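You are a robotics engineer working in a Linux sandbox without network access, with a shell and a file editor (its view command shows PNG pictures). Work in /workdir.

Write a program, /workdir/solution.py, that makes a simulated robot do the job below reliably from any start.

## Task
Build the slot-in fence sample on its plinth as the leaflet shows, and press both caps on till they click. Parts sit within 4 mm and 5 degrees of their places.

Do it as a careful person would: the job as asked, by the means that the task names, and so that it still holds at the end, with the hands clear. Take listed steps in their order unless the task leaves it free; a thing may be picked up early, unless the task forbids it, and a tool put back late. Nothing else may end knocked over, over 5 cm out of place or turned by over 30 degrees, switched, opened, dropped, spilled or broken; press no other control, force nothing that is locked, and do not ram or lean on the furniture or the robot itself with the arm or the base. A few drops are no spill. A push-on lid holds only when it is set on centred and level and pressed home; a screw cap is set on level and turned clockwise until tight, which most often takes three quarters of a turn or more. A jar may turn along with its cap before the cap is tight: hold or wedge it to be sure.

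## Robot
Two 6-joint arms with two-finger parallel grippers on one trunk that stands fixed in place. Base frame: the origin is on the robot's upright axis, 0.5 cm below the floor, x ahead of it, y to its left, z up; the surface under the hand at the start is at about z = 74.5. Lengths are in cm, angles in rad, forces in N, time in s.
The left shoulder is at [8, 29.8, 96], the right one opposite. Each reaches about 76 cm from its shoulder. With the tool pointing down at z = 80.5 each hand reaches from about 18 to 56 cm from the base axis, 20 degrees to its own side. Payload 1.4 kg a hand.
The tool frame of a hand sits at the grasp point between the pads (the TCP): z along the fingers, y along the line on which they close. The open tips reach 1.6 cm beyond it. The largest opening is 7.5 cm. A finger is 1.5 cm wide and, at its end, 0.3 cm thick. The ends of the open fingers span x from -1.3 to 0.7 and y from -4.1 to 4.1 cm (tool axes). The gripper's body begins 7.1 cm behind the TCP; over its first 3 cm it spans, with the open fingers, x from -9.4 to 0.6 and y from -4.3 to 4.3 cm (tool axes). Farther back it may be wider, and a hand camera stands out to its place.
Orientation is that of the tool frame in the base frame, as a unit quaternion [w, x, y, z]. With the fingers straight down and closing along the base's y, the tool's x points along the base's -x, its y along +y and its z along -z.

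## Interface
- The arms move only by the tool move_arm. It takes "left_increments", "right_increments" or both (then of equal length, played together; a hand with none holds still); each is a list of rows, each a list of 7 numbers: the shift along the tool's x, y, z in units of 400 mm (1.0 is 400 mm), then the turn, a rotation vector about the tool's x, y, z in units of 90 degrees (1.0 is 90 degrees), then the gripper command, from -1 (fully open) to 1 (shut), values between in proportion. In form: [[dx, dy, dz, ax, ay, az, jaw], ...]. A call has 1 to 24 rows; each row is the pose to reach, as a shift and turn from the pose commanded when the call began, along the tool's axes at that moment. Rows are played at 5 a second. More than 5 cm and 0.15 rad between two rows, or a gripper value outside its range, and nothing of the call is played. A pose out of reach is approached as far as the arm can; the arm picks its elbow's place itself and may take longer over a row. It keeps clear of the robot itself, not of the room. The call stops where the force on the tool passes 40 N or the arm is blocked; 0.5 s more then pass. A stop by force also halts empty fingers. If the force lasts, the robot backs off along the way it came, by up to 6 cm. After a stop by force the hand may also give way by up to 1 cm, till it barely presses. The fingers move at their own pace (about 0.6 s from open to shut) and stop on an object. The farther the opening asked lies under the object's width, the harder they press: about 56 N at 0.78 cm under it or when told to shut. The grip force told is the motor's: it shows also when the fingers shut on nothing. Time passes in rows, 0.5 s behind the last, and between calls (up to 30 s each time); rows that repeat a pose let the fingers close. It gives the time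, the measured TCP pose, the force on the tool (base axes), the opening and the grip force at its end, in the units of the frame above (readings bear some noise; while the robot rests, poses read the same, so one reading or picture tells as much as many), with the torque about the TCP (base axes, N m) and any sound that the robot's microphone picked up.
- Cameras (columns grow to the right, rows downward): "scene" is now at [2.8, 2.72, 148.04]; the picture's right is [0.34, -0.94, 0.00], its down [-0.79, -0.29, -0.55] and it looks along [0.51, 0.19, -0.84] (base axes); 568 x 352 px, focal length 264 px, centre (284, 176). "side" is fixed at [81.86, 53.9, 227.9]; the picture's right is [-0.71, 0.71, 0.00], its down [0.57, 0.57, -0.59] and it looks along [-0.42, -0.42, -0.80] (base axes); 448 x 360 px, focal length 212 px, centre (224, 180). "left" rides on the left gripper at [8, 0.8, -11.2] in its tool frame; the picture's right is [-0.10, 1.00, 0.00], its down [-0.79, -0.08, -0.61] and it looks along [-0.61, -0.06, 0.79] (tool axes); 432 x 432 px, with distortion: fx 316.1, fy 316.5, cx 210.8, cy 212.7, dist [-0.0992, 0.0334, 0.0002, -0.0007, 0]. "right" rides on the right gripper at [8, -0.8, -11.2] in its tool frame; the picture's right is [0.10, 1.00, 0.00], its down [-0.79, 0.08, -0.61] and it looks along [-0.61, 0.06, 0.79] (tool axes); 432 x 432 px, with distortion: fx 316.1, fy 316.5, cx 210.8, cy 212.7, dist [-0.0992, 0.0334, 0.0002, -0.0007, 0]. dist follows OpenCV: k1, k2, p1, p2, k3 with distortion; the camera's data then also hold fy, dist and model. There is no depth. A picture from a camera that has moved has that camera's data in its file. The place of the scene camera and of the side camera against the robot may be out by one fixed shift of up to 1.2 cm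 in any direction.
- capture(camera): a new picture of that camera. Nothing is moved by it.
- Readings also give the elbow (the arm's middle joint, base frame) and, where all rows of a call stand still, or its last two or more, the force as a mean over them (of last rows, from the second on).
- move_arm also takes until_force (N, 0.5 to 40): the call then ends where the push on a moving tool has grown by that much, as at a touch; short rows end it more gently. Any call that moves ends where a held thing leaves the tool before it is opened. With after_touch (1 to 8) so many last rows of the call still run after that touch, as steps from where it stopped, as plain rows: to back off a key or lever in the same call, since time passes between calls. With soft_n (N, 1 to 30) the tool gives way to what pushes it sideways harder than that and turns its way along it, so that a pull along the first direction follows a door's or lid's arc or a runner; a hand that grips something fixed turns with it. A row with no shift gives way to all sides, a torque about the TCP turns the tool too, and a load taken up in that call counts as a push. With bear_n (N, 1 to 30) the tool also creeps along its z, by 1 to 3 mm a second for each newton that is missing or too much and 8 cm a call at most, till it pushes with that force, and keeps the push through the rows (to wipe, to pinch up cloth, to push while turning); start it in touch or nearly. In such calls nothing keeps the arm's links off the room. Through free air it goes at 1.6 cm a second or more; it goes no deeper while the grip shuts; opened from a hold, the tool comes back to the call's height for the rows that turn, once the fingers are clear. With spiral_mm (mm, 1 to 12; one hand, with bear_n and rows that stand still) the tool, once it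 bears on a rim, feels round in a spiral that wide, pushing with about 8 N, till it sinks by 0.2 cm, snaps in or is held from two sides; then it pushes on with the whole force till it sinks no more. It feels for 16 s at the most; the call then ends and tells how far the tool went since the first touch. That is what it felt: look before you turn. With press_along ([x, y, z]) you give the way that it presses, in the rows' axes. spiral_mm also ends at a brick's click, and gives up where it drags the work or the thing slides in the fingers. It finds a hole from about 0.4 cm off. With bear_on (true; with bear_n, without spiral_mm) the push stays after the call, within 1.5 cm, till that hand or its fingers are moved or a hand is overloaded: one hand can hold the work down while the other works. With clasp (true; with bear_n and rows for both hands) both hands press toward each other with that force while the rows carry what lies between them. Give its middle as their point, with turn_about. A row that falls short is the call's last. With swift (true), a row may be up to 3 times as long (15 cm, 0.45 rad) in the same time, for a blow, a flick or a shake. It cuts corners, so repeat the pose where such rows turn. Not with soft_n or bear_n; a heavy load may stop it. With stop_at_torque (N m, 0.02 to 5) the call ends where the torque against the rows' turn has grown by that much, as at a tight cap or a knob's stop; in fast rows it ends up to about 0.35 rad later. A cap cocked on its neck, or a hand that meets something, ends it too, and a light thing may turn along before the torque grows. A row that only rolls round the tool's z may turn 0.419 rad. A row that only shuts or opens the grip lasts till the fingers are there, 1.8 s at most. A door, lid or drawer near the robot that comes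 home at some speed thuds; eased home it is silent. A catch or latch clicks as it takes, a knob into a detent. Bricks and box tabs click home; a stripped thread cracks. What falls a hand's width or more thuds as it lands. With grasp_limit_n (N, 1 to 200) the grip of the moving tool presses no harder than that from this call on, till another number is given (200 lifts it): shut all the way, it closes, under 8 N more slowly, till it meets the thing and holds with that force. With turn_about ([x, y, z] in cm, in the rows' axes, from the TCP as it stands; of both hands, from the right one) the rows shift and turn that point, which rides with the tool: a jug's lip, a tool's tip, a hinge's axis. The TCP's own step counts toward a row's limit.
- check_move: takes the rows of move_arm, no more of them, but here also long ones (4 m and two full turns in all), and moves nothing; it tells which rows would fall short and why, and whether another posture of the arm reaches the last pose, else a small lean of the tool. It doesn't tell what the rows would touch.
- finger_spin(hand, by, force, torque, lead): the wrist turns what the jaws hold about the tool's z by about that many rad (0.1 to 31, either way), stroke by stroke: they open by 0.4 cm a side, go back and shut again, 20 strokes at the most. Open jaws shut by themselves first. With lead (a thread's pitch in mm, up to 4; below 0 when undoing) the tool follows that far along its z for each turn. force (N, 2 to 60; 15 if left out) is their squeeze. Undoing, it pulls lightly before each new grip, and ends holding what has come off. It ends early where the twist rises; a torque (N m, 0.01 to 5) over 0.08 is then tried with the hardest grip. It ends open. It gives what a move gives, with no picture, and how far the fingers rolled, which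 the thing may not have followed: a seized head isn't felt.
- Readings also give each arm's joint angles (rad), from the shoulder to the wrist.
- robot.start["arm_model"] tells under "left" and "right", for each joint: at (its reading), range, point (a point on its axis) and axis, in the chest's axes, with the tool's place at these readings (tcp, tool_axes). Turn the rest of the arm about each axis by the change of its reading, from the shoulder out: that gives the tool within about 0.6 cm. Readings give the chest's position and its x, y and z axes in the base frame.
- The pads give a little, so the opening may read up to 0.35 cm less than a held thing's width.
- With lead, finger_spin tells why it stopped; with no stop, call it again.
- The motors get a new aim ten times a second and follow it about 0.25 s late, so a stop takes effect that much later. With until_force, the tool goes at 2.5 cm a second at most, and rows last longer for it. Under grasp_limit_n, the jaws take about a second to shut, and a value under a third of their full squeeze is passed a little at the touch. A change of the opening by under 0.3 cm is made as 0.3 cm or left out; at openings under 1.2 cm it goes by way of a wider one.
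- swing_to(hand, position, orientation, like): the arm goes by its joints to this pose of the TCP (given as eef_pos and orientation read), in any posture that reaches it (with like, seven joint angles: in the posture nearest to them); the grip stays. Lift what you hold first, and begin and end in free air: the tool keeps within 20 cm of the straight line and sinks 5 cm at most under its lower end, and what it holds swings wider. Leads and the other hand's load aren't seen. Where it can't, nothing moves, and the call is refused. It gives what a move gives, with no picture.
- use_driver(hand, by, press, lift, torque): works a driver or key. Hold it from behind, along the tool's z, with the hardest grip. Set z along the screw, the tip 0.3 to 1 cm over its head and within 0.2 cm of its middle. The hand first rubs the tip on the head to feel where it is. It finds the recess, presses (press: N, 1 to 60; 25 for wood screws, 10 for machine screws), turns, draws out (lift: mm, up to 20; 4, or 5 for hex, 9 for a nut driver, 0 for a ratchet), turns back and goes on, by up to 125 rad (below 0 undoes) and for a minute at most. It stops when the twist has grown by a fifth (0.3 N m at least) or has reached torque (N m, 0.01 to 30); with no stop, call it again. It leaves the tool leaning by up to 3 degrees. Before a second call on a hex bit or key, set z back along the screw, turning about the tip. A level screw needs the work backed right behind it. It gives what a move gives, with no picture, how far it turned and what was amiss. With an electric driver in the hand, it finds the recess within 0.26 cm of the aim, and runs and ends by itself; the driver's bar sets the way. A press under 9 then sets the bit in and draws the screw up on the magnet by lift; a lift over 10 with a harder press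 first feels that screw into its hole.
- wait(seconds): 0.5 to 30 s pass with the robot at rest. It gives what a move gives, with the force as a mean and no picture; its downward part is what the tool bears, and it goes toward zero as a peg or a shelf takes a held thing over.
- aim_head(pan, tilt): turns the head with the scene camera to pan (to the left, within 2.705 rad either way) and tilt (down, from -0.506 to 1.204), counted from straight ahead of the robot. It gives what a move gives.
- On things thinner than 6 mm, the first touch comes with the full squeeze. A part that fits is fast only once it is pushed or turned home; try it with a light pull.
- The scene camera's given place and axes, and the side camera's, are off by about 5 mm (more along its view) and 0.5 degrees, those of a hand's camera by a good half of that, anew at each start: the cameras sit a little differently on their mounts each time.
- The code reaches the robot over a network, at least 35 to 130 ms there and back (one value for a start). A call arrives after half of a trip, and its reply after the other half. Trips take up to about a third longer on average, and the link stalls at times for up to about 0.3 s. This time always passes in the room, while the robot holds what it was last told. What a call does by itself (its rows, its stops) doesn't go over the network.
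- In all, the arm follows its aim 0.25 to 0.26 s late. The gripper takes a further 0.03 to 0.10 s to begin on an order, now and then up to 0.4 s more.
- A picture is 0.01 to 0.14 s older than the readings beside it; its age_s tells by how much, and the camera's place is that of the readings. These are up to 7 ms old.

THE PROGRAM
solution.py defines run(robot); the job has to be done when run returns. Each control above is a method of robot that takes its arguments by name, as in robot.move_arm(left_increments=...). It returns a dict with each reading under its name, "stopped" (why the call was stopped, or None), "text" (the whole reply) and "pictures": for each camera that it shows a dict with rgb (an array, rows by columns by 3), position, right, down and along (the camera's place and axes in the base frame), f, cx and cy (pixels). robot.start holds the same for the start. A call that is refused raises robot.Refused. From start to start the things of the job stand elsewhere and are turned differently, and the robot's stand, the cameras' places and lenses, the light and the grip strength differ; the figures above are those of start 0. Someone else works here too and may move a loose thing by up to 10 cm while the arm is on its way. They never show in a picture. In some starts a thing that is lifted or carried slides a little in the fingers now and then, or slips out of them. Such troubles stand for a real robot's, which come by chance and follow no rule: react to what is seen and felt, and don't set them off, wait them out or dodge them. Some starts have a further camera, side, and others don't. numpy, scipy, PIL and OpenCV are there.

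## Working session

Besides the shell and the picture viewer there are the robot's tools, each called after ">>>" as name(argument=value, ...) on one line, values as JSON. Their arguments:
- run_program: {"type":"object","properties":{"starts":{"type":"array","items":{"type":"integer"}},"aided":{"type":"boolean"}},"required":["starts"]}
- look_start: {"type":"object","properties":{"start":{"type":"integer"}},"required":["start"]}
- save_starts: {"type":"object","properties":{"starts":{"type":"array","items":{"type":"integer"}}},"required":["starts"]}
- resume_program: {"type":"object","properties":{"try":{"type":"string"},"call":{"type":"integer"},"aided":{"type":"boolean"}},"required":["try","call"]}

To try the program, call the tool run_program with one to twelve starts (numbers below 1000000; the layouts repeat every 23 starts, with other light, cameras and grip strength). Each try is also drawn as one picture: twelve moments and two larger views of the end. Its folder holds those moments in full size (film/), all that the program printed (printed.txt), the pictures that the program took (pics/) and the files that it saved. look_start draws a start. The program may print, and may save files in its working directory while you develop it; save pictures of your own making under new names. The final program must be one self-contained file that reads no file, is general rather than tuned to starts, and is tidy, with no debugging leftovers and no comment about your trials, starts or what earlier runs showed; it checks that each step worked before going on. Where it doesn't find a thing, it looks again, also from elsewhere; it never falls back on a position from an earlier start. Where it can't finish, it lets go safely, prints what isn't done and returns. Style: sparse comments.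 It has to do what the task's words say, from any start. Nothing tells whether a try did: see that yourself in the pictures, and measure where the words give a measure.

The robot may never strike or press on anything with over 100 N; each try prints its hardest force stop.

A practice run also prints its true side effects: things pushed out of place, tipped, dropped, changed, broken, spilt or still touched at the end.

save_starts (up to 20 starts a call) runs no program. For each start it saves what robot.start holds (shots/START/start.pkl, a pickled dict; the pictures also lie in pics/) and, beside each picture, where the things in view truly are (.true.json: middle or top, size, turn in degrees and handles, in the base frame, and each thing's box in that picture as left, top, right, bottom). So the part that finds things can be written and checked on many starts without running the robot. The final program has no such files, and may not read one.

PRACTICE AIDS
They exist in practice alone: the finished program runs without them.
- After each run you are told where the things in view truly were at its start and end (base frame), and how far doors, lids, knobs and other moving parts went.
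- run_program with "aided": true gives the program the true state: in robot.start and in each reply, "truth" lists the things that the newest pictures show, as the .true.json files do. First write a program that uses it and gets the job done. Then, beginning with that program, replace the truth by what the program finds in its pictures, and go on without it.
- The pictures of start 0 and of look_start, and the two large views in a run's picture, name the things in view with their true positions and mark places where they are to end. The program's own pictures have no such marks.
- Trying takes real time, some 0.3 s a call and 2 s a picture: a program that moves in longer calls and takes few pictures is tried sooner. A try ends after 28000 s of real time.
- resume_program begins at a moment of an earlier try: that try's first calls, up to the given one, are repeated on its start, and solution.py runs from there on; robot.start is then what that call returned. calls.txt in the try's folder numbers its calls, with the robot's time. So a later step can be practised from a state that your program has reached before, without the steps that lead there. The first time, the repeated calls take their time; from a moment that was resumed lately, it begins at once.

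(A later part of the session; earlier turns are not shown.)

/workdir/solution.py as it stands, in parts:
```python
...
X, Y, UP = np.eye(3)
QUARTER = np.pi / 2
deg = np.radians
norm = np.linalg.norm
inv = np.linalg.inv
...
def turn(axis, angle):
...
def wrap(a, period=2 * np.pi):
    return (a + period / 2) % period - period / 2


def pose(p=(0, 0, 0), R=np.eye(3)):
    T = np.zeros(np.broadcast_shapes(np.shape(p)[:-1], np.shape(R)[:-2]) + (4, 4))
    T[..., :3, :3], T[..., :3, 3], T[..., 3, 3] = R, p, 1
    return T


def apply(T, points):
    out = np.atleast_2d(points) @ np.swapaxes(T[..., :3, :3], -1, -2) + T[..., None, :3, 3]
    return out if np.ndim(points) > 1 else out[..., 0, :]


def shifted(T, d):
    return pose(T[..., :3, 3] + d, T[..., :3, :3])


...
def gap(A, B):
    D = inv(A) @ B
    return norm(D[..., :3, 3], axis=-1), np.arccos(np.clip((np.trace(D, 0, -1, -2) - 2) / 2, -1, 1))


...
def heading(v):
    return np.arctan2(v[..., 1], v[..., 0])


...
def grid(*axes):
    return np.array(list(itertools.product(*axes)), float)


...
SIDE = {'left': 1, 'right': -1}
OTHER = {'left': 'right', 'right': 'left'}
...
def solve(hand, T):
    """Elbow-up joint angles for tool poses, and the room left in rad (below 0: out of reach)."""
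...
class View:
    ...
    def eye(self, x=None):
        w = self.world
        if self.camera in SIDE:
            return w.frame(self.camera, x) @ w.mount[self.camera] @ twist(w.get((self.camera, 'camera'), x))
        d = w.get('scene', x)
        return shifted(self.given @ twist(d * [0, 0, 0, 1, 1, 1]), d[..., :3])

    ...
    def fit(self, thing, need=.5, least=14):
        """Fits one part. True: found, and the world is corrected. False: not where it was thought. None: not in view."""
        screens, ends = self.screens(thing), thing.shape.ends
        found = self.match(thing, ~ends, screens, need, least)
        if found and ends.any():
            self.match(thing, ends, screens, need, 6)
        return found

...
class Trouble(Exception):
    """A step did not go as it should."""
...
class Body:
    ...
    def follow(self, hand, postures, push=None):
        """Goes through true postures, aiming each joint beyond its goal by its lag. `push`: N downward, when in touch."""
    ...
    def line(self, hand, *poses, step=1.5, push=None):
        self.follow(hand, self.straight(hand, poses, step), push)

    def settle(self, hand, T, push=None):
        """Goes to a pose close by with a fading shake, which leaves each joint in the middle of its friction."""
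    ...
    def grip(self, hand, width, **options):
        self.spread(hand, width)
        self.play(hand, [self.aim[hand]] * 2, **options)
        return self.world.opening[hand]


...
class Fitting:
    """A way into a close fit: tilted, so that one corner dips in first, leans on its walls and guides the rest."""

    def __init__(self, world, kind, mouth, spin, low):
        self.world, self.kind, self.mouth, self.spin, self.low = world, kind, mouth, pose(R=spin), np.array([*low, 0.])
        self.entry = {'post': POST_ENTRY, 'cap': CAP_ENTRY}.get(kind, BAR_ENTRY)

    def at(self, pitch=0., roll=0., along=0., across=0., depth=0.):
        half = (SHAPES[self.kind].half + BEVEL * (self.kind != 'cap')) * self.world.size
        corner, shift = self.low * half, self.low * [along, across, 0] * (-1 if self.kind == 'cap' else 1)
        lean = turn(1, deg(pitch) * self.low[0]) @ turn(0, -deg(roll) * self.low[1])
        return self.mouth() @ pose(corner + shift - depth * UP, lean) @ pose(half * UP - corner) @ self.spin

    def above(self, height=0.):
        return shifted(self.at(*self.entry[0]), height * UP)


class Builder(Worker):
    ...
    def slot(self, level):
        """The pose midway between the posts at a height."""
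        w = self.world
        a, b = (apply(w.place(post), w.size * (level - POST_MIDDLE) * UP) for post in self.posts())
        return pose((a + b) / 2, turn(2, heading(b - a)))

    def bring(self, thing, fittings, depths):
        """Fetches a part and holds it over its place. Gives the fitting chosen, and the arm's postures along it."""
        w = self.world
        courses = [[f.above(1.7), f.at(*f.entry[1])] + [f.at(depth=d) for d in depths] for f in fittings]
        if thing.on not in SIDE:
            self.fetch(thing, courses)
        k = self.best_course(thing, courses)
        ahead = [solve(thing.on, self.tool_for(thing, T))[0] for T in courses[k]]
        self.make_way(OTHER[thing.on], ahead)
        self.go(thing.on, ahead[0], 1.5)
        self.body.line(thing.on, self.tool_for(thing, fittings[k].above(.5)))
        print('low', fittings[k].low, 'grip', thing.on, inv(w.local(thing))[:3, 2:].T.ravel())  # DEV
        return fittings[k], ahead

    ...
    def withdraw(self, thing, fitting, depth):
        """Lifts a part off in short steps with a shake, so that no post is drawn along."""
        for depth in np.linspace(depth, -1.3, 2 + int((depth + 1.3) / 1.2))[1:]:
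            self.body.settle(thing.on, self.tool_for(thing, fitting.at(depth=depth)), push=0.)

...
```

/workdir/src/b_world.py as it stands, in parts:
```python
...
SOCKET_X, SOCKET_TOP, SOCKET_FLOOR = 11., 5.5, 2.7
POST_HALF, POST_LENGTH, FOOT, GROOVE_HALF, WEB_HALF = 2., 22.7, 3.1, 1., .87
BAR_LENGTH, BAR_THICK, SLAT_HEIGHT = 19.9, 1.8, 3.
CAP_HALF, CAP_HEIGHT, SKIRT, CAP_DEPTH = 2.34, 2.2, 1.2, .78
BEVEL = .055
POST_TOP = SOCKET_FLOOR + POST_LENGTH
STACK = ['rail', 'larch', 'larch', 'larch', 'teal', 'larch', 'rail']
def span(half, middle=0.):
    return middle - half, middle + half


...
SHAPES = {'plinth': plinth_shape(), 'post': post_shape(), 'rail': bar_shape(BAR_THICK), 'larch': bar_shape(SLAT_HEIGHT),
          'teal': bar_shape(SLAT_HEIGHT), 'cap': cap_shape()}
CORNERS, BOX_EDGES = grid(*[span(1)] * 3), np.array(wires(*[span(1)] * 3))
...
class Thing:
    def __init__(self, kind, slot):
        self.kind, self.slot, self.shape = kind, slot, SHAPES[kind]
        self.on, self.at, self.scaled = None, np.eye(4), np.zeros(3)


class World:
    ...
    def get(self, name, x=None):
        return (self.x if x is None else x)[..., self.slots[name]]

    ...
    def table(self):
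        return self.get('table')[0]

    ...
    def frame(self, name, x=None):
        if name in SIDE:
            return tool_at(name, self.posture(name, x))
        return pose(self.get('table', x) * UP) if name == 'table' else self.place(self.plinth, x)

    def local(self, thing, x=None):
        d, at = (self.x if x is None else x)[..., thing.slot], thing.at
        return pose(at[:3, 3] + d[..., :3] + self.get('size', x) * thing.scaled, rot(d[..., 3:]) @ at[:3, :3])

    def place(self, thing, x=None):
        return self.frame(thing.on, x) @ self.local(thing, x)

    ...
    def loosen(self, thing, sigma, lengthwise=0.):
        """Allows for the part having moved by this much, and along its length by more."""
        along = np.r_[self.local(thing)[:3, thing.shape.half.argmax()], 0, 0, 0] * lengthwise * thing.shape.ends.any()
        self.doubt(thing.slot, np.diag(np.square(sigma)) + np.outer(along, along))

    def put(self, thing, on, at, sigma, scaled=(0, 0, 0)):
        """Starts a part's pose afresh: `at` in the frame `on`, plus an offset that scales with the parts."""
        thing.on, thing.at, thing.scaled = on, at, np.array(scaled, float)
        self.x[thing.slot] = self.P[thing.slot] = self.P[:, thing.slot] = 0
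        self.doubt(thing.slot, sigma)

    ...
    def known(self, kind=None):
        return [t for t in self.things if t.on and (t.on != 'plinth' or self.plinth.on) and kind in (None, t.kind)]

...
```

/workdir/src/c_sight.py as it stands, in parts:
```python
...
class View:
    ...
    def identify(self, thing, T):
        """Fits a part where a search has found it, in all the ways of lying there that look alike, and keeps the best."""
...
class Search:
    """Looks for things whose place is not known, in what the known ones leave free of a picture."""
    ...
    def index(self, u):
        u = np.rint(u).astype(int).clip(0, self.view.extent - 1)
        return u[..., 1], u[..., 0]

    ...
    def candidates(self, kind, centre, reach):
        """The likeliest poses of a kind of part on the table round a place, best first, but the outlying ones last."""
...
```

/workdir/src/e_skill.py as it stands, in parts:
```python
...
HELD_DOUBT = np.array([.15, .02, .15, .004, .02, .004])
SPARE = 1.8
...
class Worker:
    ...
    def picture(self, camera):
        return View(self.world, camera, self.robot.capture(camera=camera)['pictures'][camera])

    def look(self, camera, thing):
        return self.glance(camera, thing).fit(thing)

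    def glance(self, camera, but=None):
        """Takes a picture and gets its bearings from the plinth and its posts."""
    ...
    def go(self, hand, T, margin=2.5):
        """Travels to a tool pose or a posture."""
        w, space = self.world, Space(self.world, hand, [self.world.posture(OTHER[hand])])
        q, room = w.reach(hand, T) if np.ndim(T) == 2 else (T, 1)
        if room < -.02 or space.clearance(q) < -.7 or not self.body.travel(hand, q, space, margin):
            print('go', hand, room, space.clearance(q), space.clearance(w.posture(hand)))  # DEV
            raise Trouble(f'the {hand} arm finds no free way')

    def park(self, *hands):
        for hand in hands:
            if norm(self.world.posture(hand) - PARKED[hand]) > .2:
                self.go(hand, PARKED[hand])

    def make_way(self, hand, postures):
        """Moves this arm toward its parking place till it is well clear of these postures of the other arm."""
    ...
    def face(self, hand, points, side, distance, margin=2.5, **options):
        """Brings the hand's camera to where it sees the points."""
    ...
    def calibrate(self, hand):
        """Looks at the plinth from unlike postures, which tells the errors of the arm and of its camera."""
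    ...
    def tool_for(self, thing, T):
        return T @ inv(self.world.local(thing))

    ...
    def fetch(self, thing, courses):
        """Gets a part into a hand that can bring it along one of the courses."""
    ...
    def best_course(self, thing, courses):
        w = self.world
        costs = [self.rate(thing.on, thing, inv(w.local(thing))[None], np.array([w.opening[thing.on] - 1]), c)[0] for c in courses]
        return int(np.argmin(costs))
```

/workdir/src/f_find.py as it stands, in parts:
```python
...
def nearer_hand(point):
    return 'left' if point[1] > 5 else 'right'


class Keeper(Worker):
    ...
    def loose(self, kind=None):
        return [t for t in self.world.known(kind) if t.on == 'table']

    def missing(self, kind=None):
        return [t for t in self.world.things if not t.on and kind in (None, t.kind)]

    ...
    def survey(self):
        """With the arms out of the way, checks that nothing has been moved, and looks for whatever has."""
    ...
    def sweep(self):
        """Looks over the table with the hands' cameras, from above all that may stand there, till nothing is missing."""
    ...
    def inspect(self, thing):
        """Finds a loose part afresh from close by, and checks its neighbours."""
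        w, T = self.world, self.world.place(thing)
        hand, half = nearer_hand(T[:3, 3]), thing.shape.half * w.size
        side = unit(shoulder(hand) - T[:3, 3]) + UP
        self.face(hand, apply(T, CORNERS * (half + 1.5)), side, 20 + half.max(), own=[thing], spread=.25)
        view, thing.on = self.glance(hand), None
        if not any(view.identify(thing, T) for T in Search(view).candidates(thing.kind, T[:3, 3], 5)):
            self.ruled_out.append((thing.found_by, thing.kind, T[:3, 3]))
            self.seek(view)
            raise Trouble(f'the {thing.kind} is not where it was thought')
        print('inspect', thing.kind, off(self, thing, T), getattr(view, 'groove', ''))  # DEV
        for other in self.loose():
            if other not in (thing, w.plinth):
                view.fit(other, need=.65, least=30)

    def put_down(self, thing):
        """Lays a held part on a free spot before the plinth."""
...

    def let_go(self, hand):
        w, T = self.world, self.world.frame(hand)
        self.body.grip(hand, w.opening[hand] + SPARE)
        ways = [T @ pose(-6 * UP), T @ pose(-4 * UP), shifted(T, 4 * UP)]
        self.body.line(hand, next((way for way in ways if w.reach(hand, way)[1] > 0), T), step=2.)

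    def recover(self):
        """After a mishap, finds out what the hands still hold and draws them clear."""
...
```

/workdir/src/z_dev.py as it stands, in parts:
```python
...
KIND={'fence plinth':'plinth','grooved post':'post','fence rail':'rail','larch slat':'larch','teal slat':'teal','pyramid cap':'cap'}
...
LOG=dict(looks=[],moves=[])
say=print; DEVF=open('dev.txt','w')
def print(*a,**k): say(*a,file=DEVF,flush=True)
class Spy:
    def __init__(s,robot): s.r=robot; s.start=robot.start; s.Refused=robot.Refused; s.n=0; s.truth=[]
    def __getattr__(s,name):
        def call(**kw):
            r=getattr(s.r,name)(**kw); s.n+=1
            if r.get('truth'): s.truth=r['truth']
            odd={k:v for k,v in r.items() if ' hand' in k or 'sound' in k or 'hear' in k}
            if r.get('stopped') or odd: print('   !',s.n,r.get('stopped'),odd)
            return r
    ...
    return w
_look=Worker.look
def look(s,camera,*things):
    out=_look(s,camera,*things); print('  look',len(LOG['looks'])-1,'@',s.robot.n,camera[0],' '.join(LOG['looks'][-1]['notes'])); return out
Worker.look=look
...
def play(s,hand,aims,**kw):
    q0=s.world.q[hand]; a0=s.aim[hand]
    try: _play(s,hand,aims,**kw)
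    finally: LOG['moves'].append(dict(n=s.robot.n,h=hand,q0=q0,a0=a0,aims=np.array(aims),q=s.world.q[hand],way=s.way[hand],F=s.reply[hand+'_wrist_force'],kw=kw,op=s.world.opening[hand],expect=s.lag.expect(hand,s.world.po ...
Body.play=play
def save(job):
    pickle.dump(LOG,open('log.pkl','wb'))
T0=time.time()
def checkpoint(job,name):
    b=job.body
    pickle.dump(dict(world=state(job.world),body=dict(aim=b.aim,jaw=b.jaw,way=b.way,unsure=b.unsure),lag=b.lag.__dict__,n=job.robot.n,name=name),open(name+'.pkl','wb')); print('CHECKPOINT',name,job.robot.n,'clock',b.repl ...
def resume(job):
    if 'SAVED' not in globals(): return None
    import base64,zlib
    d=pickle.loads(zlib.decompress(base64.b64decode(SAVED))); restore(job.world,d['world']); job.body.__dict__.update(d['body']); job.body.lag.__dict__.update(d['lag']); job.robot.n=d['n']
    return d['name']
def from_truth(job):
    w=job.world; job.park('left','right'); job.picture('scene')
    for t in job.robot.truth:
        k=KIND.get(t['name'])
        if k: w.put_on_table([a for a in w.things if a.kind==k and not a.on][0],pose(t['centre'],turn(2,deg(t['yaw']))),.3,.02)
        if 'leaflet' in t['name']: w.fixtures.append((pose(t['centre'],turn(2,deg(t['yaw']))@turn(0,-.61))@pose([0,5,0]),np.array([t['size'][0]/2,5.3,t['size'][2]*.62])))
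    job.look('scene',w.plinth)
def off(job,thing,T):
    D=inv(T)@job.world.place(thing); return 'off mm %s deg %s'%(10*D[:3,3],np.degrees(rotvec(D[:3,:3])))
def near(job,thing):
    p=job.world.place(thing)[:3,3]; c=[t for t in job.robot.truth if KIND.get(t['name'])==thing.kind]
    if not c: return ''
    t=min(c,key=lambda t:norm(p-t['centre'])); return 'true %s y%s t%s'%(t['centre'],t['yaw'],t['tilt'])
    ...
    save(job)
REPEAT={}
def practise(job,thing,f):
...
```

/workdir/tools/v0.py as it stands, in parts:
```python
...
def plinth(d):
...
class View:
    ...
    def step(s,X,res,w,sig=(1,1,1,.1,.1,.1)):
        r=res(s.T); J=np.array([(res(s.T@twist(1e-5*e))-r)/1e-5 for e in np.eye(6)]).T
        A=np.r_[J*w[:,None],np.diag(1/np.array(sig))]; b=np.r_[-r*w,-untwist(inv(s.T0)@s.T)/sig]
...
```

View /workdir/start0/pics/000_scene.png

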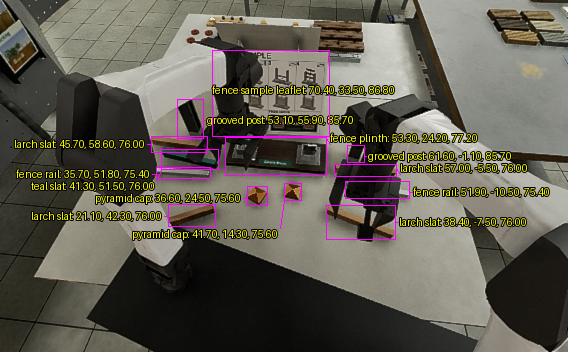

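```bash
cd /workdir && mkdir -p old/src_g && cp src/*.py old/src_g/ && cat > src/g_job.py <<'EOF'
# ---------------------------------------------------------------- the job

POST_MIDDLE = SOCKET_FLOOR + POST_LENGTH / 2
HEIGHTS = np.array([BAR_THICK if kind == 'rail' else SLAT_HEIGHT for kind in STACK])
LEVELS = SOCKET_FLOOR + FOOT + np.cumsum(HEIGHTS) - HEIGHTS / 2
PLACES = ([('post', np.array([x, 0, POST_MIDDLE])) for x in span(SOCKET_X)] + list(zip(STACK, LEVELS[:, None] * UP))
          + [('cap', np.array([x, 0, POST_TOP - CAP_DEPTH + CAP_HEIGHT / 2])) for x in span(SOCKET_X)])
# Ways in. Each row: tilt along and across the plinth (degrees), the low corner's shift toward its two walls, its depth.
POST_ENTRY = [(9, 9, -.5, -.5, -.8), (9, 9, -.5, -.5, .7), (9, 9, .6, .6, .9), (4, 4, .6, .6, 1.1), (0, 0, .5, .5, 1.3),
              (0, 0, 0, 0, 2.6)]
BAR_ENTRY = [(5, 22, -.25, -.7, -.8), (5, 22, -.25, -.7, .8), (5, 22, .25, -.7, .8), (0, 22, .25, -.7, .8),
             (0, 22, 0, .45, .8), (0, 14, 0, .55, .8), (0, 0, 0, .55, 1.), (0, 0, 0, -.35, 1.4), (0, 0, 0, 0, 1.5)]
CAP_ENTRY = [(10, 10, -.5, -.5, -.7), (10, 10, -.5, -.5, .6), (10, 10, 1.1, 1.1, .7), (4, 4, 1.1, 1.1, .7), (0, 0, .9, .9, .7),
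             (0, 0, 0, 0, .7)]
GENTLY = .8
POST_PLAY = np.array([.03, .03, .001, .003, .003, .008])


class Fitting:
    """A way into a close fit: tilted, so that one corner dips in first, leans on its walls and guides the rest."""

    def __init__(self, world, kind, mouth, spin, low):
        self.world, self.kind, self.mouth, self.spin, self.low = world, kind, mouth, pose(R=turn(2, spin)), np.r_[low, 0.]
        self.entry = {'post': POST_ENTRY, 'cap': CAP_ENTRY}.get(kind, BAR_ENTRY)

    def at(self, pitch=0., roll=0., along=0., across=0., depth=0.):
        half = (SHAPES[self.kind].half + BEVEL * (self.kind != 'cap')) * self.world.size
        corner, shift = self.low * half, self.low * [along, across, 0] * (-1 if self.kind == 'cap' else 1)
        lean = turn(1, deg(pitch) * self.low[0]) @ turn(0, -deg(roll) * self.low[1])
        return self.mouth() @ pose(corner + shift - depth * UP, lean) @ pose(half * UP - corner) @ self.spin

    def above(self, height=0.):
        return shifted(self.at(*self.entry[0]), height * UP)

    def depth(self, thing):
        """How deep the highest corner of the part's underside is in; none at all if the part is beside its place."""
        corners = grid(span(1), span(1), [-1]) * thing.shape.half * self.world.size
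        miss = apply(inv(self.at()) @ self.world.place(thing), corners) - corners
        return -miss[:, 2].max() if abs(miss[:, :2]).max() < 1.6 else 0.


class Builder(Keeper):
    def __init__(self, robot):
        super().__init__(robot)
        self.done, self.part = 0, None

    def posts(self):
        return sorted([t for t in self.world.known('post') if t.on == 'plinth'], key=lambda t: t.scaled[0])

    def slot(self, level):
        """The pose midway between the posts at a height."""
        w = self.world
        a, b = (apply(w.place(post), w.size * (level - POST_MIDDLE) * UP) for post in self.posts())
        return pose((a + b) / 2, turn(2, heading(b - a)))

    def bring(self, thing, fittings, depths):
        """Fetches a part and holds it over its place. Gives the fitting chosen, and the arm's postures along it."""
        w = self.world
        courses = [[f.above(1.7), f.at(*f.entry[1])] + [f.at(depth=d) for d in depths] for f in fittings]
        if thing.on not in SIDE:
            self.fetch(thing, courses)
        k = self.best_course(thing, courses)
        ahead = [solve(thing.on, self.tool_for(thing, T))[0] for T in courses[k]]
        self.make_way(OTHER[thing.on], ahead)
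        self.go(thing.on, ahead[0], 1.5)
        self.body.line(thing.on, self.tool_for(thing, fittings[k].above(.5)))
        print('low', fittings[k].low, 'grip', thing.on, inv(w.local(thing))[:3, 2:].T.ravel())  # DEV
        return fittings[k], ahead

    def observe(self, thing):
        """Has the free hand's camera tell where the held part is against the fence."""
        view = self.glance(OTHER[thing.on])
        if not view.fit(thing):
            self.world.loosen(thing, 5 * HELD_DOUBT, 1.)
            if not view.fit(thing):
                raise Trouble(f'the {thing.kind} is not made out in the hand')

    def enter(self, thing, fitting):
        path = [self.tool_for(thing, fitting.at(*row)) for row in fitting.entry for _ in range(2)]
        self.body.line(thing.on, path[0], step=.6)
        self.body.line(thing.on, *path[2:], step=.6, push=GENTLY)

    def withdraw(self, thing, fitting):
        """Lifts a part off in short steps with a shake, so that no post is drawn along."""
        depth = -(inv(fitting.at()) @ self.world.place(thing))[2, 3]
        for depth in np.linspace(depth, -1.3, 2 + int(abs(depth + 1.3) / 1.2))[1:]:
            self.body.settle(thing.on, self.tool_for(thing, fitting.at(depth=depth)), push=0.)

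    def insert(self, thing, mouth, spins, depths, views, need):
        """Gets a part into the mouth of its place, deeper than `need`, while the other hand's camera watches."""
        w = self.world
        fittings = [Fitting(w, thing.kind, mouth, spin, low) for spin in spins for low in grid((1, -1), (1, -1))]
        fitting, ahead = self.bring(thing, fittings, depths)
        w.loosen(thing, HELD_DOUBT, .4)
        for post in self.posts():
            w.loosen(post, POST_PLAY)
        before = inv(mouth()) @ w.place(thing)  # DEV
        for points, side, distance in views(SIDE[OTHER[thing.on]]):
            self.face(OTHER[thing.on], apply(mouth(), points * w.size), mouth()[:3, :3] @ side, distance,
                      spread=.25, own=[thing, w.plinth, *self.posts()], others=ahead)
            self.observe(thing)
            print('  obs', off(self, thing, mouth() @ before)); before = inv(mouth()) @ w.place(thing)  # DEV
        self.enter(thing, fitting)
        print('  entered %.2f' % fitting.depth(thing), off(self, thing, fitting.at()))  # DEV
        w.loosen(thing, HELD_DOUBT / 2)
        for post in self.posts():
            w.loosen(post, 2 * POST_PLAY)
        self.look(OTHER[thing.on], thing)
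        print('DEPTH', thing.kind, '%.2f' % fitting.depth(thing), off(self, thing, fitting.at()), near(self, thing))  # DEV
        if fitting.depth(thing) < need:
            self.withdraw(thing, fitting)
            raise Trouble(f'the {thing.kind} did not go in')
        return fitting

    def set_post(self, post, where):
        w = self.world

        def mouth():
            return w.place(w.plinth) @ pose(w.size * np.array([where[0], 0, SOCKET_TOP]))

        def views(eye):
            return [(grid((-2, 2), (-2, 2), (-2, 2, 6)), [-.7 * eye, -.7, .6], 21)]

        fitting, hand = self.insert(post, mouth, (0, np.pi), [w.size * (SOCKET_TOP - SOCKET_FLOOR)], views, 1.3), post.on
        w.put(post, 'plinth', fitting.spin, [.05, .05, .03, .003, .003, .012], where)
        self.let_go(hand)

    def slide_in(self, bar, where):
        w, body = self.world, self.body

        def views(eye):
            return [(grid(-eye * np.array([12, 9, -9]), (-2, 2), (-2, 2)), [-eye, 0, .7], 27)]

        depth = w.size * (POST_TOP + bar.shape.half[2] + BEVEL - where[2])
        fitting, hand = self.insert(bar, lambda: self.slot(POST_TOP), (0, np.pi), np.linspace(0, depth - 2.2, 3), views, .6), bar.on
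        T = self.tool_for(bar, shifted(self.slot(where[2]), 1.2 * UP) @ fitting.spin)
        body.line(hand, T, step=1.1, push=GENTLY / 2)
        print('down %.2f' % (depth - fitting.depth(bar)), off(self, bar, fitting.at(depth=depth - 1.2)))  # DEV
        if fitting.depth(bar) < depth - 2.:
            body.settle(hand, T, push=GENTLY)
            print('shaken %.2f' % (depth - fitting.depth(bar)), off(self, bar, fitting.at(depth=depth - 1.2)))  # DEV
        if fitting.depth(bar) < depth - 3.:
            self.withdraw(bar, fitting)
            raise Trouble(f'the {bar.kind} stuck in the grooves')
        w.put(bar, 'plinth', fitting.spin, [.1, .07, .03, .02, .003, .004], where)
        self.let_go(hand, .7)

    def press(self, hand, T):
        """Presses down ever harder till a click is heard."""
        body, q, force = self.body, solve(hand, T)[0], 0
        while force < 45 and not body.clicks:
            body.follow(hand, [q] * 3, push=force + np.array([2, 4, 6]))
            force += 6
            print('  press', force, body.reply[hand + '_wrist_force'], body.clicks, off(self, self.part, T @ self.world.local(self.part)))  # DEV
        body.follow(hand, [q] * 6, push=np.linspace(force, 0, 7)[1:])

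    def press_cap(self, cap, where):
        w, post = self.world, self.posts()[int(where[0] > 0)]

        def mouth():
            return w.place(post) @ pose(w.size * POST_LENGTH / 2 * UP) @ inv(post.at)

        def views(eye):
            points = grid((-2.5, 2.5), (-2.5, 2.5), (-4, 0, 2))
            return [(points, [-eye, -.2, .3], 17), (points, [0, -1, .3], 17)]

        fitting, hand = self.insert(cap, mouth, QUARTER * np.arange(4), [w.size * CAP_DEPTH], views, .2), cap.on
        self.press(hand, self.tool_for(cap, fitting.at(depth=w.size * CAP_DEPTH)))
        w.put(cap, 'plinth', fitting.spin, [.15, .15, .1, .01, .01, .02], where)
        self.let_go(hand)

    def seated(self, thing):
        """Looks at a part from the front: is it in its place?"""
        w, T = self.world, self.world.place(thing)
        hand, half = nearer_hand(T[:3, 3]), thing.shape.half * w.size
        self.park(OTHER[hand])
        self.face(hand, apply(T, CORNERS * (half + 1)), w.place(w.plinth)[:3, :3] @ [0, -1, .7], 16 + 1.2 * half.max(),
                  own=[thing, w.plinth, *self.posts()], spread=.25)
        for post in self.posts():
            w.loosen(post, 2 * POST_PLAY)
        w.loosen(thing, [.1, .1, .15, .01, .01, .01])
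        found = self.look(hand, thing)
        far, turned = gap(w.local(thing), shifted(thing.at, w.size * thing.scaled))
        print('SEATED', thing.kind, found, off(self, thing, w.place(w.plinth) @ shifted(thing.at, w.size * thing.scaled)), true_off(self, thing))  # DEV
        return found and far < .4 and turned < deg(5)

    def choose(self, kind, where):
        """The part to put in next: the one in hand, unless that grip keeps failing, or else the handiest on the table."""
        w = self.world
        for thing in [t for t in w.things if t.on in SIDE]:
            if thing.kind == kind and thing.failures % 3 < 2:
                return thing
            self.put_down(thing)
        self.survey()
        if self.missing():
            self.sweep()
        if not self.loose(kind):
            raise Trouble(f'no {kind} is found')
        goal = np.zeros(3) if kind in STACK else apply(w.place(w.plinth), where)
        return min(self.loose(kind), key=lambda t: norm((w.place(t)[:3, 3] - goal)[:2]) + 100 * (t.failures // 2))

    def fill(self, kind, where):
        if not (self.part and self.part.on == 'plinth'):
            self.part = self.choose(kind, where)
            if self.part.on not in SIDE:
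                self.inspect(self.part)
            {'post': self.set_post, 'cap': self.press_cap}.get(kind, self.slide_in)(self.part, where)
        if not self.seated(self.part):
            raise Trouble(f'the {kind} is not in its place')
        if kind == 'cap' and not self.body.clicks:
            raise Trouble('the cap has not clicked')

    def get_ready(self):
        self.survey()
        if not self.world.plinth.on:
            raise Trouble('the plinth is not found')
        for hand in SIDE:
            self.calibrate(hand)

    def insist(self, step, *arguments):
        """Does a step, and after each mishap sorts things out and tries again."""
        for tries_left in range(7, -1, -1):
            try:
                if tries_left < 7:
                    self.recover()
                return step(*arguments)
            except Trouble as trouble:
                say('T%d:' % self.done, trouble, '@%d' % self.robot.n); print('TROUBLE', trouble)  # DEV
                if self.part:
                    self.part.failures += 1
                if not tries_left:
                    raise

    def build(self):
        if not self.world.plinth.on:  # DEV
            self.insist(self.get_ready)
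        checkpoint(self, 'p%d' % self.done)  # DEV
        for kind, where in PLACES[self.done:]:
            self.part, self.body.clicks = None, 0
            self.insist(self.fill, kind, where)
            self.done += 1
            checkpoint(self, 'p%d' % self.done)  # DEV
        self.park(*SIDE)


def run(robot):
    builder = Builder(robot)
    try:
        builder.build()
    except Trouble as trouble:
        print(f'Stopped, because {trouble}. Not put in:', ', '.join(kind for kind, _ in PLACES[builder.done:]))
EOF
python - <<'EOF'
import re
p='/workdir/src/b_world.py'; s=open(p).read()
s=s.replace("""        self.on, self.at, self.scaled = None, np.eye(4), np.zeros(3)
""","""        self.on, self.at, self.scaled = None, np.eye(4), np.zeros(3)
        self.found_by, self.failures = None, 0
""")
open(p,'w').write(s)
p='/workdir/src/f_find.py'; s=open(p).read()
s=s.replace("""    def let_go(self, hand):
        w, T = self.world, self.world.frame(hand)
        self.body.grip(hand, w.opening[hand] + SPARE)
""","""    def let_go(self, hand, spare=SPARE):
        w, T = self.world, self.world.frame(hand)
        self.body.grip(hand, w.opening[hand] + spare)
""")
s=s.replace("""        if not any(view.identify(thing, T) for T in Search(view).candidates(thing.kind, T[:3, 3], 5)):
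""","""        if not any(view.identify(thing, guess) for guess in itertools.chain(Search(view).candidates(thing.kind, T[:3, 3], 5), [T])):
""")
open(p,'w').write(s)
p='/workdir/src/e_skill.py'; s=open(p).read()
s=s.replace("""        return int(np.argmin(costs))
""","""        return int(np.argmin(np.minimum(costs, 9) + .5 * self.rng.random(len(costs)) * (thing.failures > 0)))
""")
open(p,'w').write(s)
p='/workdir/src/z_dev.py'; s=open(p).read()
s=s.replace("""def print(*a,**k): say(*a,file=DEVF,flush=True)
""","""SHOWN=[0]
def flush():
    for k in range(SHOWN[0],len(LOG['looks'])):
        l=LOG['looks'][k]; say('  look',k,'@',l['n'],l['cam'][0],' '.join(l['notes'][:14]),file=DEVF,flush=True)
    SHOWN[0]=len(LOG['looks'])
def print(*a,**k): flush(); say(*a,file=DEVF,flush=True)
""")
s=s.replace("""            r=getattr(s.r,name)(**kw); s.n+=1
""","""            flush(); r=getattr(s.r,name)(**kw); s.n+=1
""")
s=re.sub(r"_look=Worker.look\n.*?Worker.look=look\n","",s,flags=re.S)
s=re.sub(r"def from_truth.*?(?=def off)","",s,flags=re.S)
s=s[:s.index("REPEAT={}")]
s=s.replace("lag=b.lag.__dict__,n=job.robot.n,name=name)","lag=b.lag.__dict__,n=job.robot.n,name=name,job=dict(done=job.done,ruled_out=job.ruled_out))")
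s=s.replace("job.robot.n=d['n']\n","job.robot.n=d['n']; job.__dict__.update(d['job'])\n")
s=s.replace("print('CHECKPOINT'","save(job); print('CHECKPOINT'")
s+='''def true_frame(job):
    c=[t for t in job.robot.truth if KIND.get(t['name'])=='plinth']
    if c: LOG['plinth']=c[0]
    t=LOG.get('plinth')
    return t and (pose([*t['centre'][:2],t['foot_top_z'][0]],turn(2,deg(t['yaw']))),t['size'][0]/34.1)
def true_off(job,thing):
    p=job.world.place(thing)[:3,3]; c=[t for t in job.robot.truth if KIND.get(t['name'])==thing.kind]; F=true_frame(job)
    if not c or not F: return ''
    t=min(c,key=lambda t:norm(p-t['centre']))
    return 'TRUE %s y%.0f t%s'%(np.round(10*(apply(inv(F[0]),np.array(t['centre']))-job.world.size*thing.scaled),1),np.degrees(wrap(deg(t['yaw'])-heading(F[0][:3,0]),QUARTER)),t['tilt'])
'''
open(p,'w').write(s)
EOF
cat > src/x9.py <<'EOF'
def experiment(job):
    resume(job)
    try: job.build()
    except Trouble as t: say('GAVE UP',t)
    job.picture('scene')
    for t in sorted([t for t in job.world.things if t.on=='plinth'],key=lambda t:t.scaled[2]): print('END',t.kind,true_off(job,t))
    say('done',job.done,'calls',job.robot.n,'looks',len(LOG['looks']),'real %.0f'%(time.time()-T0))
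EOF
cat > tools/build.sh <<'EOF'
#!/bin/bash
# build.sh [experiment file [checkpoint]]: no argument builds the final program
cd /workdir; if [ -z "$1" ]; then cat src/[a-g]_*.py | grep -v '# DEV$' > solution.py; else cat src/[a-g]_*.py src/z_dev.py "$1" > solution.py; fi
if [ -n "$2" ]; then python -c "
import base64,zlib,pickle,sys
b=open('runs/$2.pkl','rb').read(); print('\nSAVED=%r'%base64.b64encode(zlib.compress(b))); print('call',pickle.loads(b)['n'],file=sys.stderr)" >> solution.py; fi
python -m py_compile solution.py && wc -l solution.py
EOF
python - <<'EOF'
p='/workdir/src/g_job.py'; s=open(p).read()
s=s.replace("""        if not self.world.plinth.on:  # DEV
            self.insist(self.get_ready)
""","""        self.insist(self.get_ready)
""")
s=s.replace("""    def get_ready(self):
""","""    def get_ready(self):
        if 'SAVED' in globals(): return  # DEV
""")
open(p,'w').write(s)
EOF
tools/build.sh src/x9.py; python -m pyflakes solution.py 2>/dev/null | head; cat tools/lib.py tools/show.py; head -c 900 shots/0/pics/*scene*.true.json
```

```text
1712 solution.py
import glob,pickle,os,sys,time
_src=''.join(open(f).read() for f in sorted(glob.glob('/workdir/src/[a-g]_*.py')))
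open('/tmp/fence.py','w').write(_src); sys.path.insert(0,'/tmp')
from fence import *
np.set_printoptions(precision=3,suppress=True,linewidth=220)
KIND={'fence plinth':'plinth','grooved post':'post','fence rail':'rail','larch slat':'larch','teal slat':'teal','pyramid cap':'cap'}
def meas(r,h):
    w,x,y,z=r[h+'_orientation']; return pose(r[h+'_eef_pos'],Rotation.from_quat([x,y,z,w]).as_matrix())
def take(w,r):
    for h in SIDE: w.moved(h,np.delete(np.array(r[h+'_joint angles']),2)); w.opening[h]=r[h+'_opening']
def decode(p): return {**p,'rgb':cv2.imdecode(p['rgb'],1)} if p['rgb'].ndim<3 else p
def canvas(v,sc=2): return cv2.resize((255*(v.rgb[...,::-1].clip(0,255)/255)**.7).astype(np.uint8),None,fx=sc,fy=sc,interpolation=cv2.INTER_CUBIC)
def dots(im,l,ok,sc=2):
    for p,a,f in zip(l['u'],l['agree'],l['found']): cv2.circle(im,tuple(np.round((p+.5)*sc-.5).astype(int)),0,((0,255,0) if ok else (255,200,0)) if a else (0,0,255) if f else (255,0,255),2)
def sheet(ims,cols,out='/workdir/v/a.png'):
    h=max(i.shape[0] for i in ims);w=max(i.shape[1] for i in ims); M=np.zeros((-(-len(ims)//cols)*h,cols*w,3),np.uint8)
    for k,i in enumerate(ims): M[k//cols*h:k//cols*h+i.shape[0],k%cols*w:k%cols*w+i.shape[1]]=i
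    cv2.imwrite(out,M)
import zlib
def load(run): return pickle.load(open(f'/workdir/runs/{run}/log.pkl','rb'))
def world_of(l):
    d=pickle.loads(zlib.decompress(l['world'])); w=World(74.)
    for k,v in d.items():
        if k!='things': setattr(w,k,v)
    w.P=w.L.astype(float)@w.L.T.astype(float)
    for t,e in zip(w.things,d['things']): t.__dict__.update(e)
    return w
def view_of(l): w=world_of(l); return w,View(w,l['cam'],decode(l['pic']))
def overlay(v,sc=2):
    im=canvas(v,sc); w=v.world
    for t in w.known():
        e,p,u,n,o=v.marks(t,v.seen_as(t),[])
        for a in u: cv2.circle(im,tuple(np.round((a+.5)*sc-.5).astype(int)),0,{'rail':(0,0,255),'post':(0,255,255)}.get(t.kind,(0,255,0)),2)
    return im
from lib import *
# show.py run cols scale rows(0=all) looks...
L=pickle.load(open(f'/workdir/runs/{sys.argv[1]}/log.pkl','rb'))['looks']; sc=float(sys.argv[3]); ims=[]
for k in sys.argv[5:]:
    l=L[int(k)]; im=cv2.imdecode(l['pic']['rgb'],1)[...,::-1]; im=cv2.resize((255*(im/255)**.7).astype(np.uint8),None,fx=sc,fy=sc,interpolation=cv2.INTER_CUBIC)
    if not os.environ.get('RAW'):
        for ok,a in l['fits']: dots(im,a,ok,sc)
    cv2.putText(im,k+l['cam'][0],(3,16),0,.6,(0,255,255),2); ims.append(im[:int(int(sys.argv[4])*sc) or None])
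sheet(ims,int(sys.argv[2]))
{"time_s": 0.0, "things": [{"name": "fence plinth", "centre": [53.3, 24.2, 77.2], "size": [33.5, 11.8, 5.4], "yaw": -76.0, "tilt": 0, "foot_top_z": [74.5, 79.9], "box": [225, 137, 326, 175]}, {"name": "grooved post", "centre": [53.1, 55.9, 85.7], "size": [3.9, 3.9, 22.4], "yaw": -74.0, "tilt": 0, "foot_top_z": [74.5, 96.9], "box": [177, 99, 203, 138]}, {"name": "grooved post", "centre": [61.6, -1.1, 85.7], "size": [3.9, 3.9, 22.4], "yaw": -93.0, "tilt": 0, "foot_top_z": [74.5, 96.9], "box": [347, 145, 364, 162]}, {"name": "fence rail", "centre": [35.7, 51.8, 75.4], "size": [19.6, 1.8, 1.8], "yaw": -75.0, "tilt": 0, "foot_top_z": [74.5, 76.3], "box": [156, 167, 210, 178]}, {"name": "larch slat", "centre": [38.4, -7.5, 76.0], "size": [19.6, 1.8, 3.0], "yaw": -94.0, "tilt": 0, "foot_top_z": [74.5, 77.5], "box": [326, 205, 395, 239]}, {"name": "larch slat", "centre": [21.1, 42.3, 76.0], "siz
```

>>> run_program(starts=[0,1,2,3,4,5], aided=true)

```text
start 0: the program ran to its end; ended at 1167 s after 528 calls; force stops 0; side effects: none; picture: runs/025_start0/film.png
truly, at the start (base frame, cm): fence plinth middle [53.3, 24.2, 77.2], turned -76.0 degrees; grooved post middle [53.1, 55.9, 85.7], turned -74.0 degrees; grooved post middle [61.6, -1.1, 85.7], turned -93.0 degrees; fence rail middle [35.7, 51.8, 75.4], turned -75.0 degrees; larch slat middle [38.4, -7.5, 76.0], turned -94.0 degrees; larch slat middle [21.1, 42.3, 76.0], turned -49.0 degrees; larch slat middle [57.0, -5.5, 76.0], turned -76.0 degrees; teal slat middle [41.3, 51.5, 76.0], turned -85.0 degrees; larch slat middle [45.7, 58.6, 76.0], turned -79.0 degrees; fence rail middle [51.9, -10.5, 75.4], turned -83.0 degrees; pyramid cap middle [36.6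, 24.5, 75.6], turned -101.0 degrees; pyramid cap middle [41.7, 14.3, 75.6], turned -83.0 degrees; fence sample leaflet middle [70.4, 33.5, 86.8], turned -73.0 degrees
truly, at the end (base frame, cm): fence plinth middle [49.3, 22.4, 77.2], turned -76.0 degrees; grooved post middle [46.7, 32.9, 88.4], turned -77.0 degrees; grooved post middle [51.9, 11.8, 88.4], turned -77.0 degrees; fence rail middle [49.3, 22.4, 97.6], turned 104.0 degrees; larch slat middle [49.3, 22.3, 83.4], turned -76.0 degrees; larch slat middle [49.3, 22.3, 86.3], turned -76.0 degrees; larch slat middle [49.3, 22.3, 89.3], turned -76.0 degrees; teal slat middle [49.3, 22.5, 92.2], turned -76.0 degrees; larch slat middle [49.3, 22.5, 95.2], turned 104.0 degrees; fence rail middle [49.4, 22.3, 81.0], turned -76.0 degrees; pyramid cap middle [46.7, 32.9, 99.9], turned -168.0 degrees; pyramid cap middle [51.9, 11.8, 99.9], turned -76.0 degrees
T0: the plinth is not made out by the left camera @31
T2: the rail is not where it was thought @123
T7: the left arm was stopped: stopped in row 6 (left hand): the held thing left the tool; the commanded pose is now the measured one @321
T7: the left arm was stopped: stopped in row 4 (left hand): the held thing left the tool; the commanded pose is now the measured one @334
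T7: the left arm was stopped: out of reach @355
T8: the left arm was stopped: stopped in row 4 (left hand): the held thing left the tool; the commanded pose is now the measured one @385
T8: the rail is not where it was thought @392
T8: the left arm was stopped: stopped in row 4 (left hand): the held thing left the tool; the commanded pose is now the measured one @404
T8: the rail is not made out in the hand @423
T8: the left arm finds no free way @425
done 11 calls 528 looks 141 real 1225

start 1: the program ran to its end; ended at 1452 s after 639 calls; force stops 0; side effects: none; picture: runs/025_start1/film.png
truly, at the start (base frame, cm): fence plinth middle [55.8, 17.4, 76.3], turned -68.0 degrees; grooved post middle [68.7, 45.1, 84.7], turned -69.0 degrees; grooved post middle [63.3, -4.2, 84.7], turned -60.0 degrees; fence rail middle [41.0, 45.5, 74.5], turned -81.0 degrees; larch slat middle [38.3, -5.9, 75.1], turned -109.0 degrees; larch slat middle [34.3, 43.2, 75.1], turned -84.0 degrees; larch slat middle [56.8, -15.1, 75.1], turned -78.0 degrees; teal slat middle [47.1, 50.4, 75.1], turned -93.0 degrees; larch slat middle [56.4, 46.6, 75.1], turned -91.0 degrees; fence rail middle [51.6, -16.2, 74.5], turned -87.0 degrees; pyramid cap middle [37.5, 16.3, 74.7], turned -83.0 degrees; pyramid cap middle [40.8, 8.0, 74.7], turned -98.0 degrees
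truly, at the end (base frame, cm): fence plinth middle [55.8, 17.4, 76.3], turned -68.0 degrees; grooved post middle [51.7, 27.3, 87.3], turned -68.0 degrees; grooved post middle [59.8, 7.5, 87.3], turned -68.0 degrees; fence rail middle [55.7, 17.5, 96.4], turned -68.0 degrees; larch slat middle [55.7, 17.4, 82.4], turned -68.0 degrees; larch slat middle [55.8, 17.4, 85.3], turned 112.0 degrees; larch slat middle [55.7, 17.5, 88.2], turned -68.0 degrees; teal slat middle [55.7, 17.5, 91.1], turned -68.0 degrees; larch slat middle [55.7, 17.5, 94.0], turned -68.0 degrees; fence rail middle [55.7, 17.4, 80.0], turned -68.0 degrees; pyramid cap middle [51.7, 27.3, 98.6], turned 22.0 degrees; pyramid cap middle [59.8, 7.5, 98.6], turned -158.0 degrees
T2: the rail is not made out in the hand @120
T2: the rail is not made out in the hand @125
T2: the rail is not where it was thought @138
T2: the rail is not where it was thought @143
T5: the larch is not made out in the hand @287
T6: the teal is not where it was @313
T8: the rail did not go in @415
T8: the rail did not go in @426
T8: the rail did not go in @437
T8: the rail is not where it was thought @449
T8: the rail did not go in @473
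T8: the rail did not go in @484
T10: a straight move is out of reach @574
T10: a straight move is out of reach @585
T10: no place to look from @616
done 11 calls 639 looks 155 real 1658

start 2: the program ran to its end; ended at 994 s after 438 calls; force stops 0; side effects: none; picture: runs/025_start2/film.png
truly, at the start (base frame, cm): fence plinth middle [54.1, 25.4, 76.3], turned -78.0 degrees; grooved post middle [56.6, 54.6, 84.8], turned -96.0 degrees; grooved post middle [74.5, 4.8, 84.8], turned -57.0 degrees; fence rail middle [28.1, 37.1, 74.5], turned -70.0 degrees; larch slat middle [49.2, -1.4, 75.1], turned -72.0 degrees; larch slat middle [35.0, 53.6, 75.1], turned -74.0 degrees; larch slat middle [58.4, -7.8, 75.1], turned -71.0 degrees; teal slat middle [44.3, 55.6, 75.1], turned -76.0 degrees; larch slat middle [48.3, 57.7, 75.1], turned -71.0 degrees; fence rail middle [38.1, -4.7, 74.5], turned -91.0 degrees; pyramid cap middle [41.6, 32.3, 74.7], turned -92.0 degrees; pyramid cap middle [37.1, 21.4, 74.7], turned -75.0 degrees; fence sample leaflet middle [74.7, 32.2, 86.0], turned -81.0 degrees
truly, at the end (base frame, cm): fence plinth middle [54.1, 25.4, 76.3], turned -78.0 degrees; grooved post middle [51.7, 36.0, 87.4], turned -78.0 degrees; grooved post middle [56.4, 14.8, 87.4], turned -78.0 degrees; fence rail middle [54.0, 25.5, 96.6], turned -77.0 degrees; larch slat middle [54.1, 25.4, 82.5], turned -77.0 degrees; larch slat middle [54.1, 25.4, 88.4], turned 103.0 degrees; larch slat middle [54.1, 25.4, 85.4], turned -77.0 degrees; teal slat middle [54.1, 25.4, 91.3], turned 103.0 degrees; larch slat middle [54.1, 25.5, 94.3], turned 103.0 degrees; fence rail middle [54.0, 25.3, 80.1], turned -78.0 degrees; pyramid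 cap middle [51.7, 36.0, 98.9], turned -78.0 degrees; pyramid cap middle [56.4, 14.8, 98.9], turned 12.0 degrees
done 11 calls 438 looks 109 real 1095

start 3: the program ran to its end; ended at 376 s after 151 calls; force stops 0; side effects: none; picture: runs/025_start3/film.png
truly, at the start (base frame, cm): fence plinth middle [56.4, 16.2, 76.5], turned -78.0 degrees; grooved post middle [62.2, 40.4, 85.5], turned -122.0 degrees; grooved post middle [62.3, -7.2, 85.5], turned -80.0 degrees; fence rail middle [45.0, 47.5, 74.5], turned -86.0 degrees; larch slat middle [40.6, -7.4, 75.2], turned -52.0 degrees; larch slat middle [27.4, 31.5, 75.2], turned -120.0 degrees; larch slat middle [57.5, -15.5, 75.2], turned -85.0 degrees; teal slat middle [50.3, 48.8, 75.2], turned -80.0 degrees; larch slat middle [55.9, 47.4, 75.2], turned -84.0 degrees; fence rail middle [50.8, -18.2, 74.5], turned -84.0 degrees; pyramid cap middle [42.5, 22.7, 74.7], turned -100.0 degrees; pyramid cap middle [43.7, 7.6, 74.7], turned -74.0 degrees
truly, at the end (base frame, cm): fence plinth middle [56.4, 16.2, 76.5], turned -78.0 degrees; grooved post middle [53.4, 55.0, 78.3], turned -123.0 degrees; grooved post middle [62.3, -7.0, 85.5], turned -80.0 degrees; fence rail middle [45.0, 47.5, 74.5], turned -86.0 degrees; larch slat middle [40.6, -7.4, 75.2], turned -52.0 degrees; larch slat middle [27.4, 31.5, 75.2], turned -120.0 degrees; larch slat middle [57.5, -15.5, 75.2], turned -85.0 degrees; teal slat middle [49.4, 48.9, 75.2], turned -80.0 degrees; larch slat middle [51.4, 48.9, 75.2], turned -80.0 degrees; fence rail middle [50.8, -18.2, 74.5], turned -84.0 degrees; pyramid cap middle [42.5, 22.7, 74.7], turned -100.0 degrees; pyramid cap middle [45.1, 13.8, 74.7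], turned -86.0 degrees; fence sample leaflet middle [81.7, 17.9, 86.7], turned -86.0 degrees
T0: the plinth is not made out by the left camera @31
T0: no way to take it @82
T0: no way to take it @87
T0: the grip missed the post @100
T0: the post is not where it was @115
T0: no way to take it @122
T0: no way to take it @127
T0: the post is not where it was @139
T0: the post is not where it was @150
GAVE UP the post is not where it was
done 0 calls 151 looks 55 real 316

start 4: the program ran to its end; ended at 977 s after 429 calls; force stops 0; side effects: none; picture: runs/025_start4/film.png
truly, at the start (base frame, cm): fence plinth middle [53.9, 22.6, 76.1], turned -76.0 degrees; grooved post middle [57.9, 46.8, 84.6], turned -98.0 degrees; grooved post middle [67.1, -6.0, 84.6], turned -68.0 degrees; fence rail middle [40.7, 53.8, 74.3], turned -76.0 degrees; larch slat middle [38.4, -1.7, 74.9], turned -113.0 degrees; larch slat middle [26.2, 43.5, 74.9], turned -115.0 degrees; larch slat middle [59.7, -11.3, 74.9], turned -82.0 degrees; teal slat middle [45.9, 54.5, 74.9], turned -85.0 degrees; larch slat middle [51.1, 53.2, 74.9], turned -79.0 degrees; fence rail middle [52.5, -8.1, 74.3], turned -74.0 degrees; pyramid cap middle [39.9, 33.1, 74.5], turned -102.0 degrees; pyramid cap middle [43.0, 15.1, 74.5], turned -43.0 degrees; fence sample leaflet middle [75.9, 27.2, 87.2], turned -79.0 degrees
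truly, at the end (base frame, cm): fence plinth middle [53.9, 22.6, 76.1], turned -76.0 degrees; grooved post middle [51.4, 33.1, 87.2], turned -77.0 degrees; grooved post middle [56.4, 12.1, 87.2], turned -76.0 degrees; fence rail middle [53.9, 22.7, 96.4], turned -76.0 degrees; larch slat middle [53.9, 22.5, 82.2], turned -76.0 degrees; larch slat middle [53.9, 22.5, 85.2], turned -76.0 degrees; larch slat middle [53.9, 22.6, 88.1], turned -76.0 degrees; teal slat middle [53.9, 22.7, 91.1], turned -76.0 degrees; larch slat middle [53.9, 22.6, 94.0], turned 104.0 degrees; fence rail middle [53.9, 22.5, 79.9], turned -76.0 degrees; pyramid cap middle [51.4, 33.1, 98.6], turned -167.0 degrees; pyramid cap middle [56.4, 12.1, 98.6], turned -76.0 degrees
T8: the rail is not where it was @315
T8: the rail is not where it was @324
T8: the rail is not where it was thought @329
T8: the left arm finds no free way @341
done 11 calls 429 looks 114 real 1074

start 5: the program ran to its end; ended at 533 s after 238 calls; force stops 0; side effects: none; picture: runs/025_start5/film.png
truly, at the start (base frame, cm): fence plinth middle [56.5, 16.0, 77.5], turned -93.0 degrees; grooved post middle [61.6, 46.2, 86.2], turned -97.0 degrees; grooved post middle [63.1, -7.2, 86.2], turned -51.0 degrees; fence rail middle [44.2, 48.2, 75.7], turned -96.0 degrees; larch slat middle [44.8, -5.8, 76.3], turned -83.0 degrees; larch slat middle [31.5, 33.6, 76.3], turned -74.0 degrees; larch slat middle [56.9, -17.5, 76.3], turned -83.0 degrees; teal slat middle [49.8, 51.7, 76.3], turned -82.0 degrees; larch slat middle [55.0, 50.6, 76.3], turned -81.0 degrees; fence rail middle [50.4, -16.6, 75.7], turned -80.0 degrees; pyramid cap middle [41.5, 26.0, 75.9], turned -64.0 degrees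; pyramid cap middle [40.1, 17.0, 75.9], turned -105.0 degrees
truly, at the end (base frame, cm): fence plinth middle [56.5, 16.0, 77.5], turned -93.0 degrees; grooved post middle [61.6, 46.2, 86.2], turned -97.0 degrees; grooved post middle [63.1, -7.2, 86.2], turned -51.0 degrees; fence rail middle [44.2, 48.2, 75.7], turned -96.0 degrees; larch slat middle [44.8, -5.8, 76.3], turned -83.0 degrees; larch slat middle [31.5, 33.6, 76.3], turned -74.0 degrees; larch slat middle [56.9, -17.5, 76.3], turned -83.0 degrees; teal slat middle [49.8, 51.7, 76.3], turned -82.0 degrees; larch slat middle [55.0, 50.6, 76.3], turned -81.0 degrees; fence rail middle [50.4, -16.6, 75.7], turned -80.0 degrees; pyramid cap middle [41.5, 26.0, 75.9], turned -64.0 degrees; pyramid cap middle [40.1, 17.0, 75.9], turned -105.0 degrees; fence sample leaflet middle [80.4, 23.4, 87.9], turned -84.0 degrees; terrace sample leaflet middle [101.1, 29.7, 87.9], turned 97.0 degrees
T0: the plinth is not made out by the left camera @29
T0: the plinth is not made out by the left camera @55
T0: the plinth is not made out by the left camera @85
T0: the plinth is not made out by the left camera @117
T0: the plinth is not made out by the left camera @148
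T0: the plinth is not made out by the left camera @178
T0: the plinth is not made out by the left camera @210
T0: the plinth is not made out by the left camera @237
GAVE UP the plinth is not made out by the left camera
done 0 calls 238 looks 97 real 460
```

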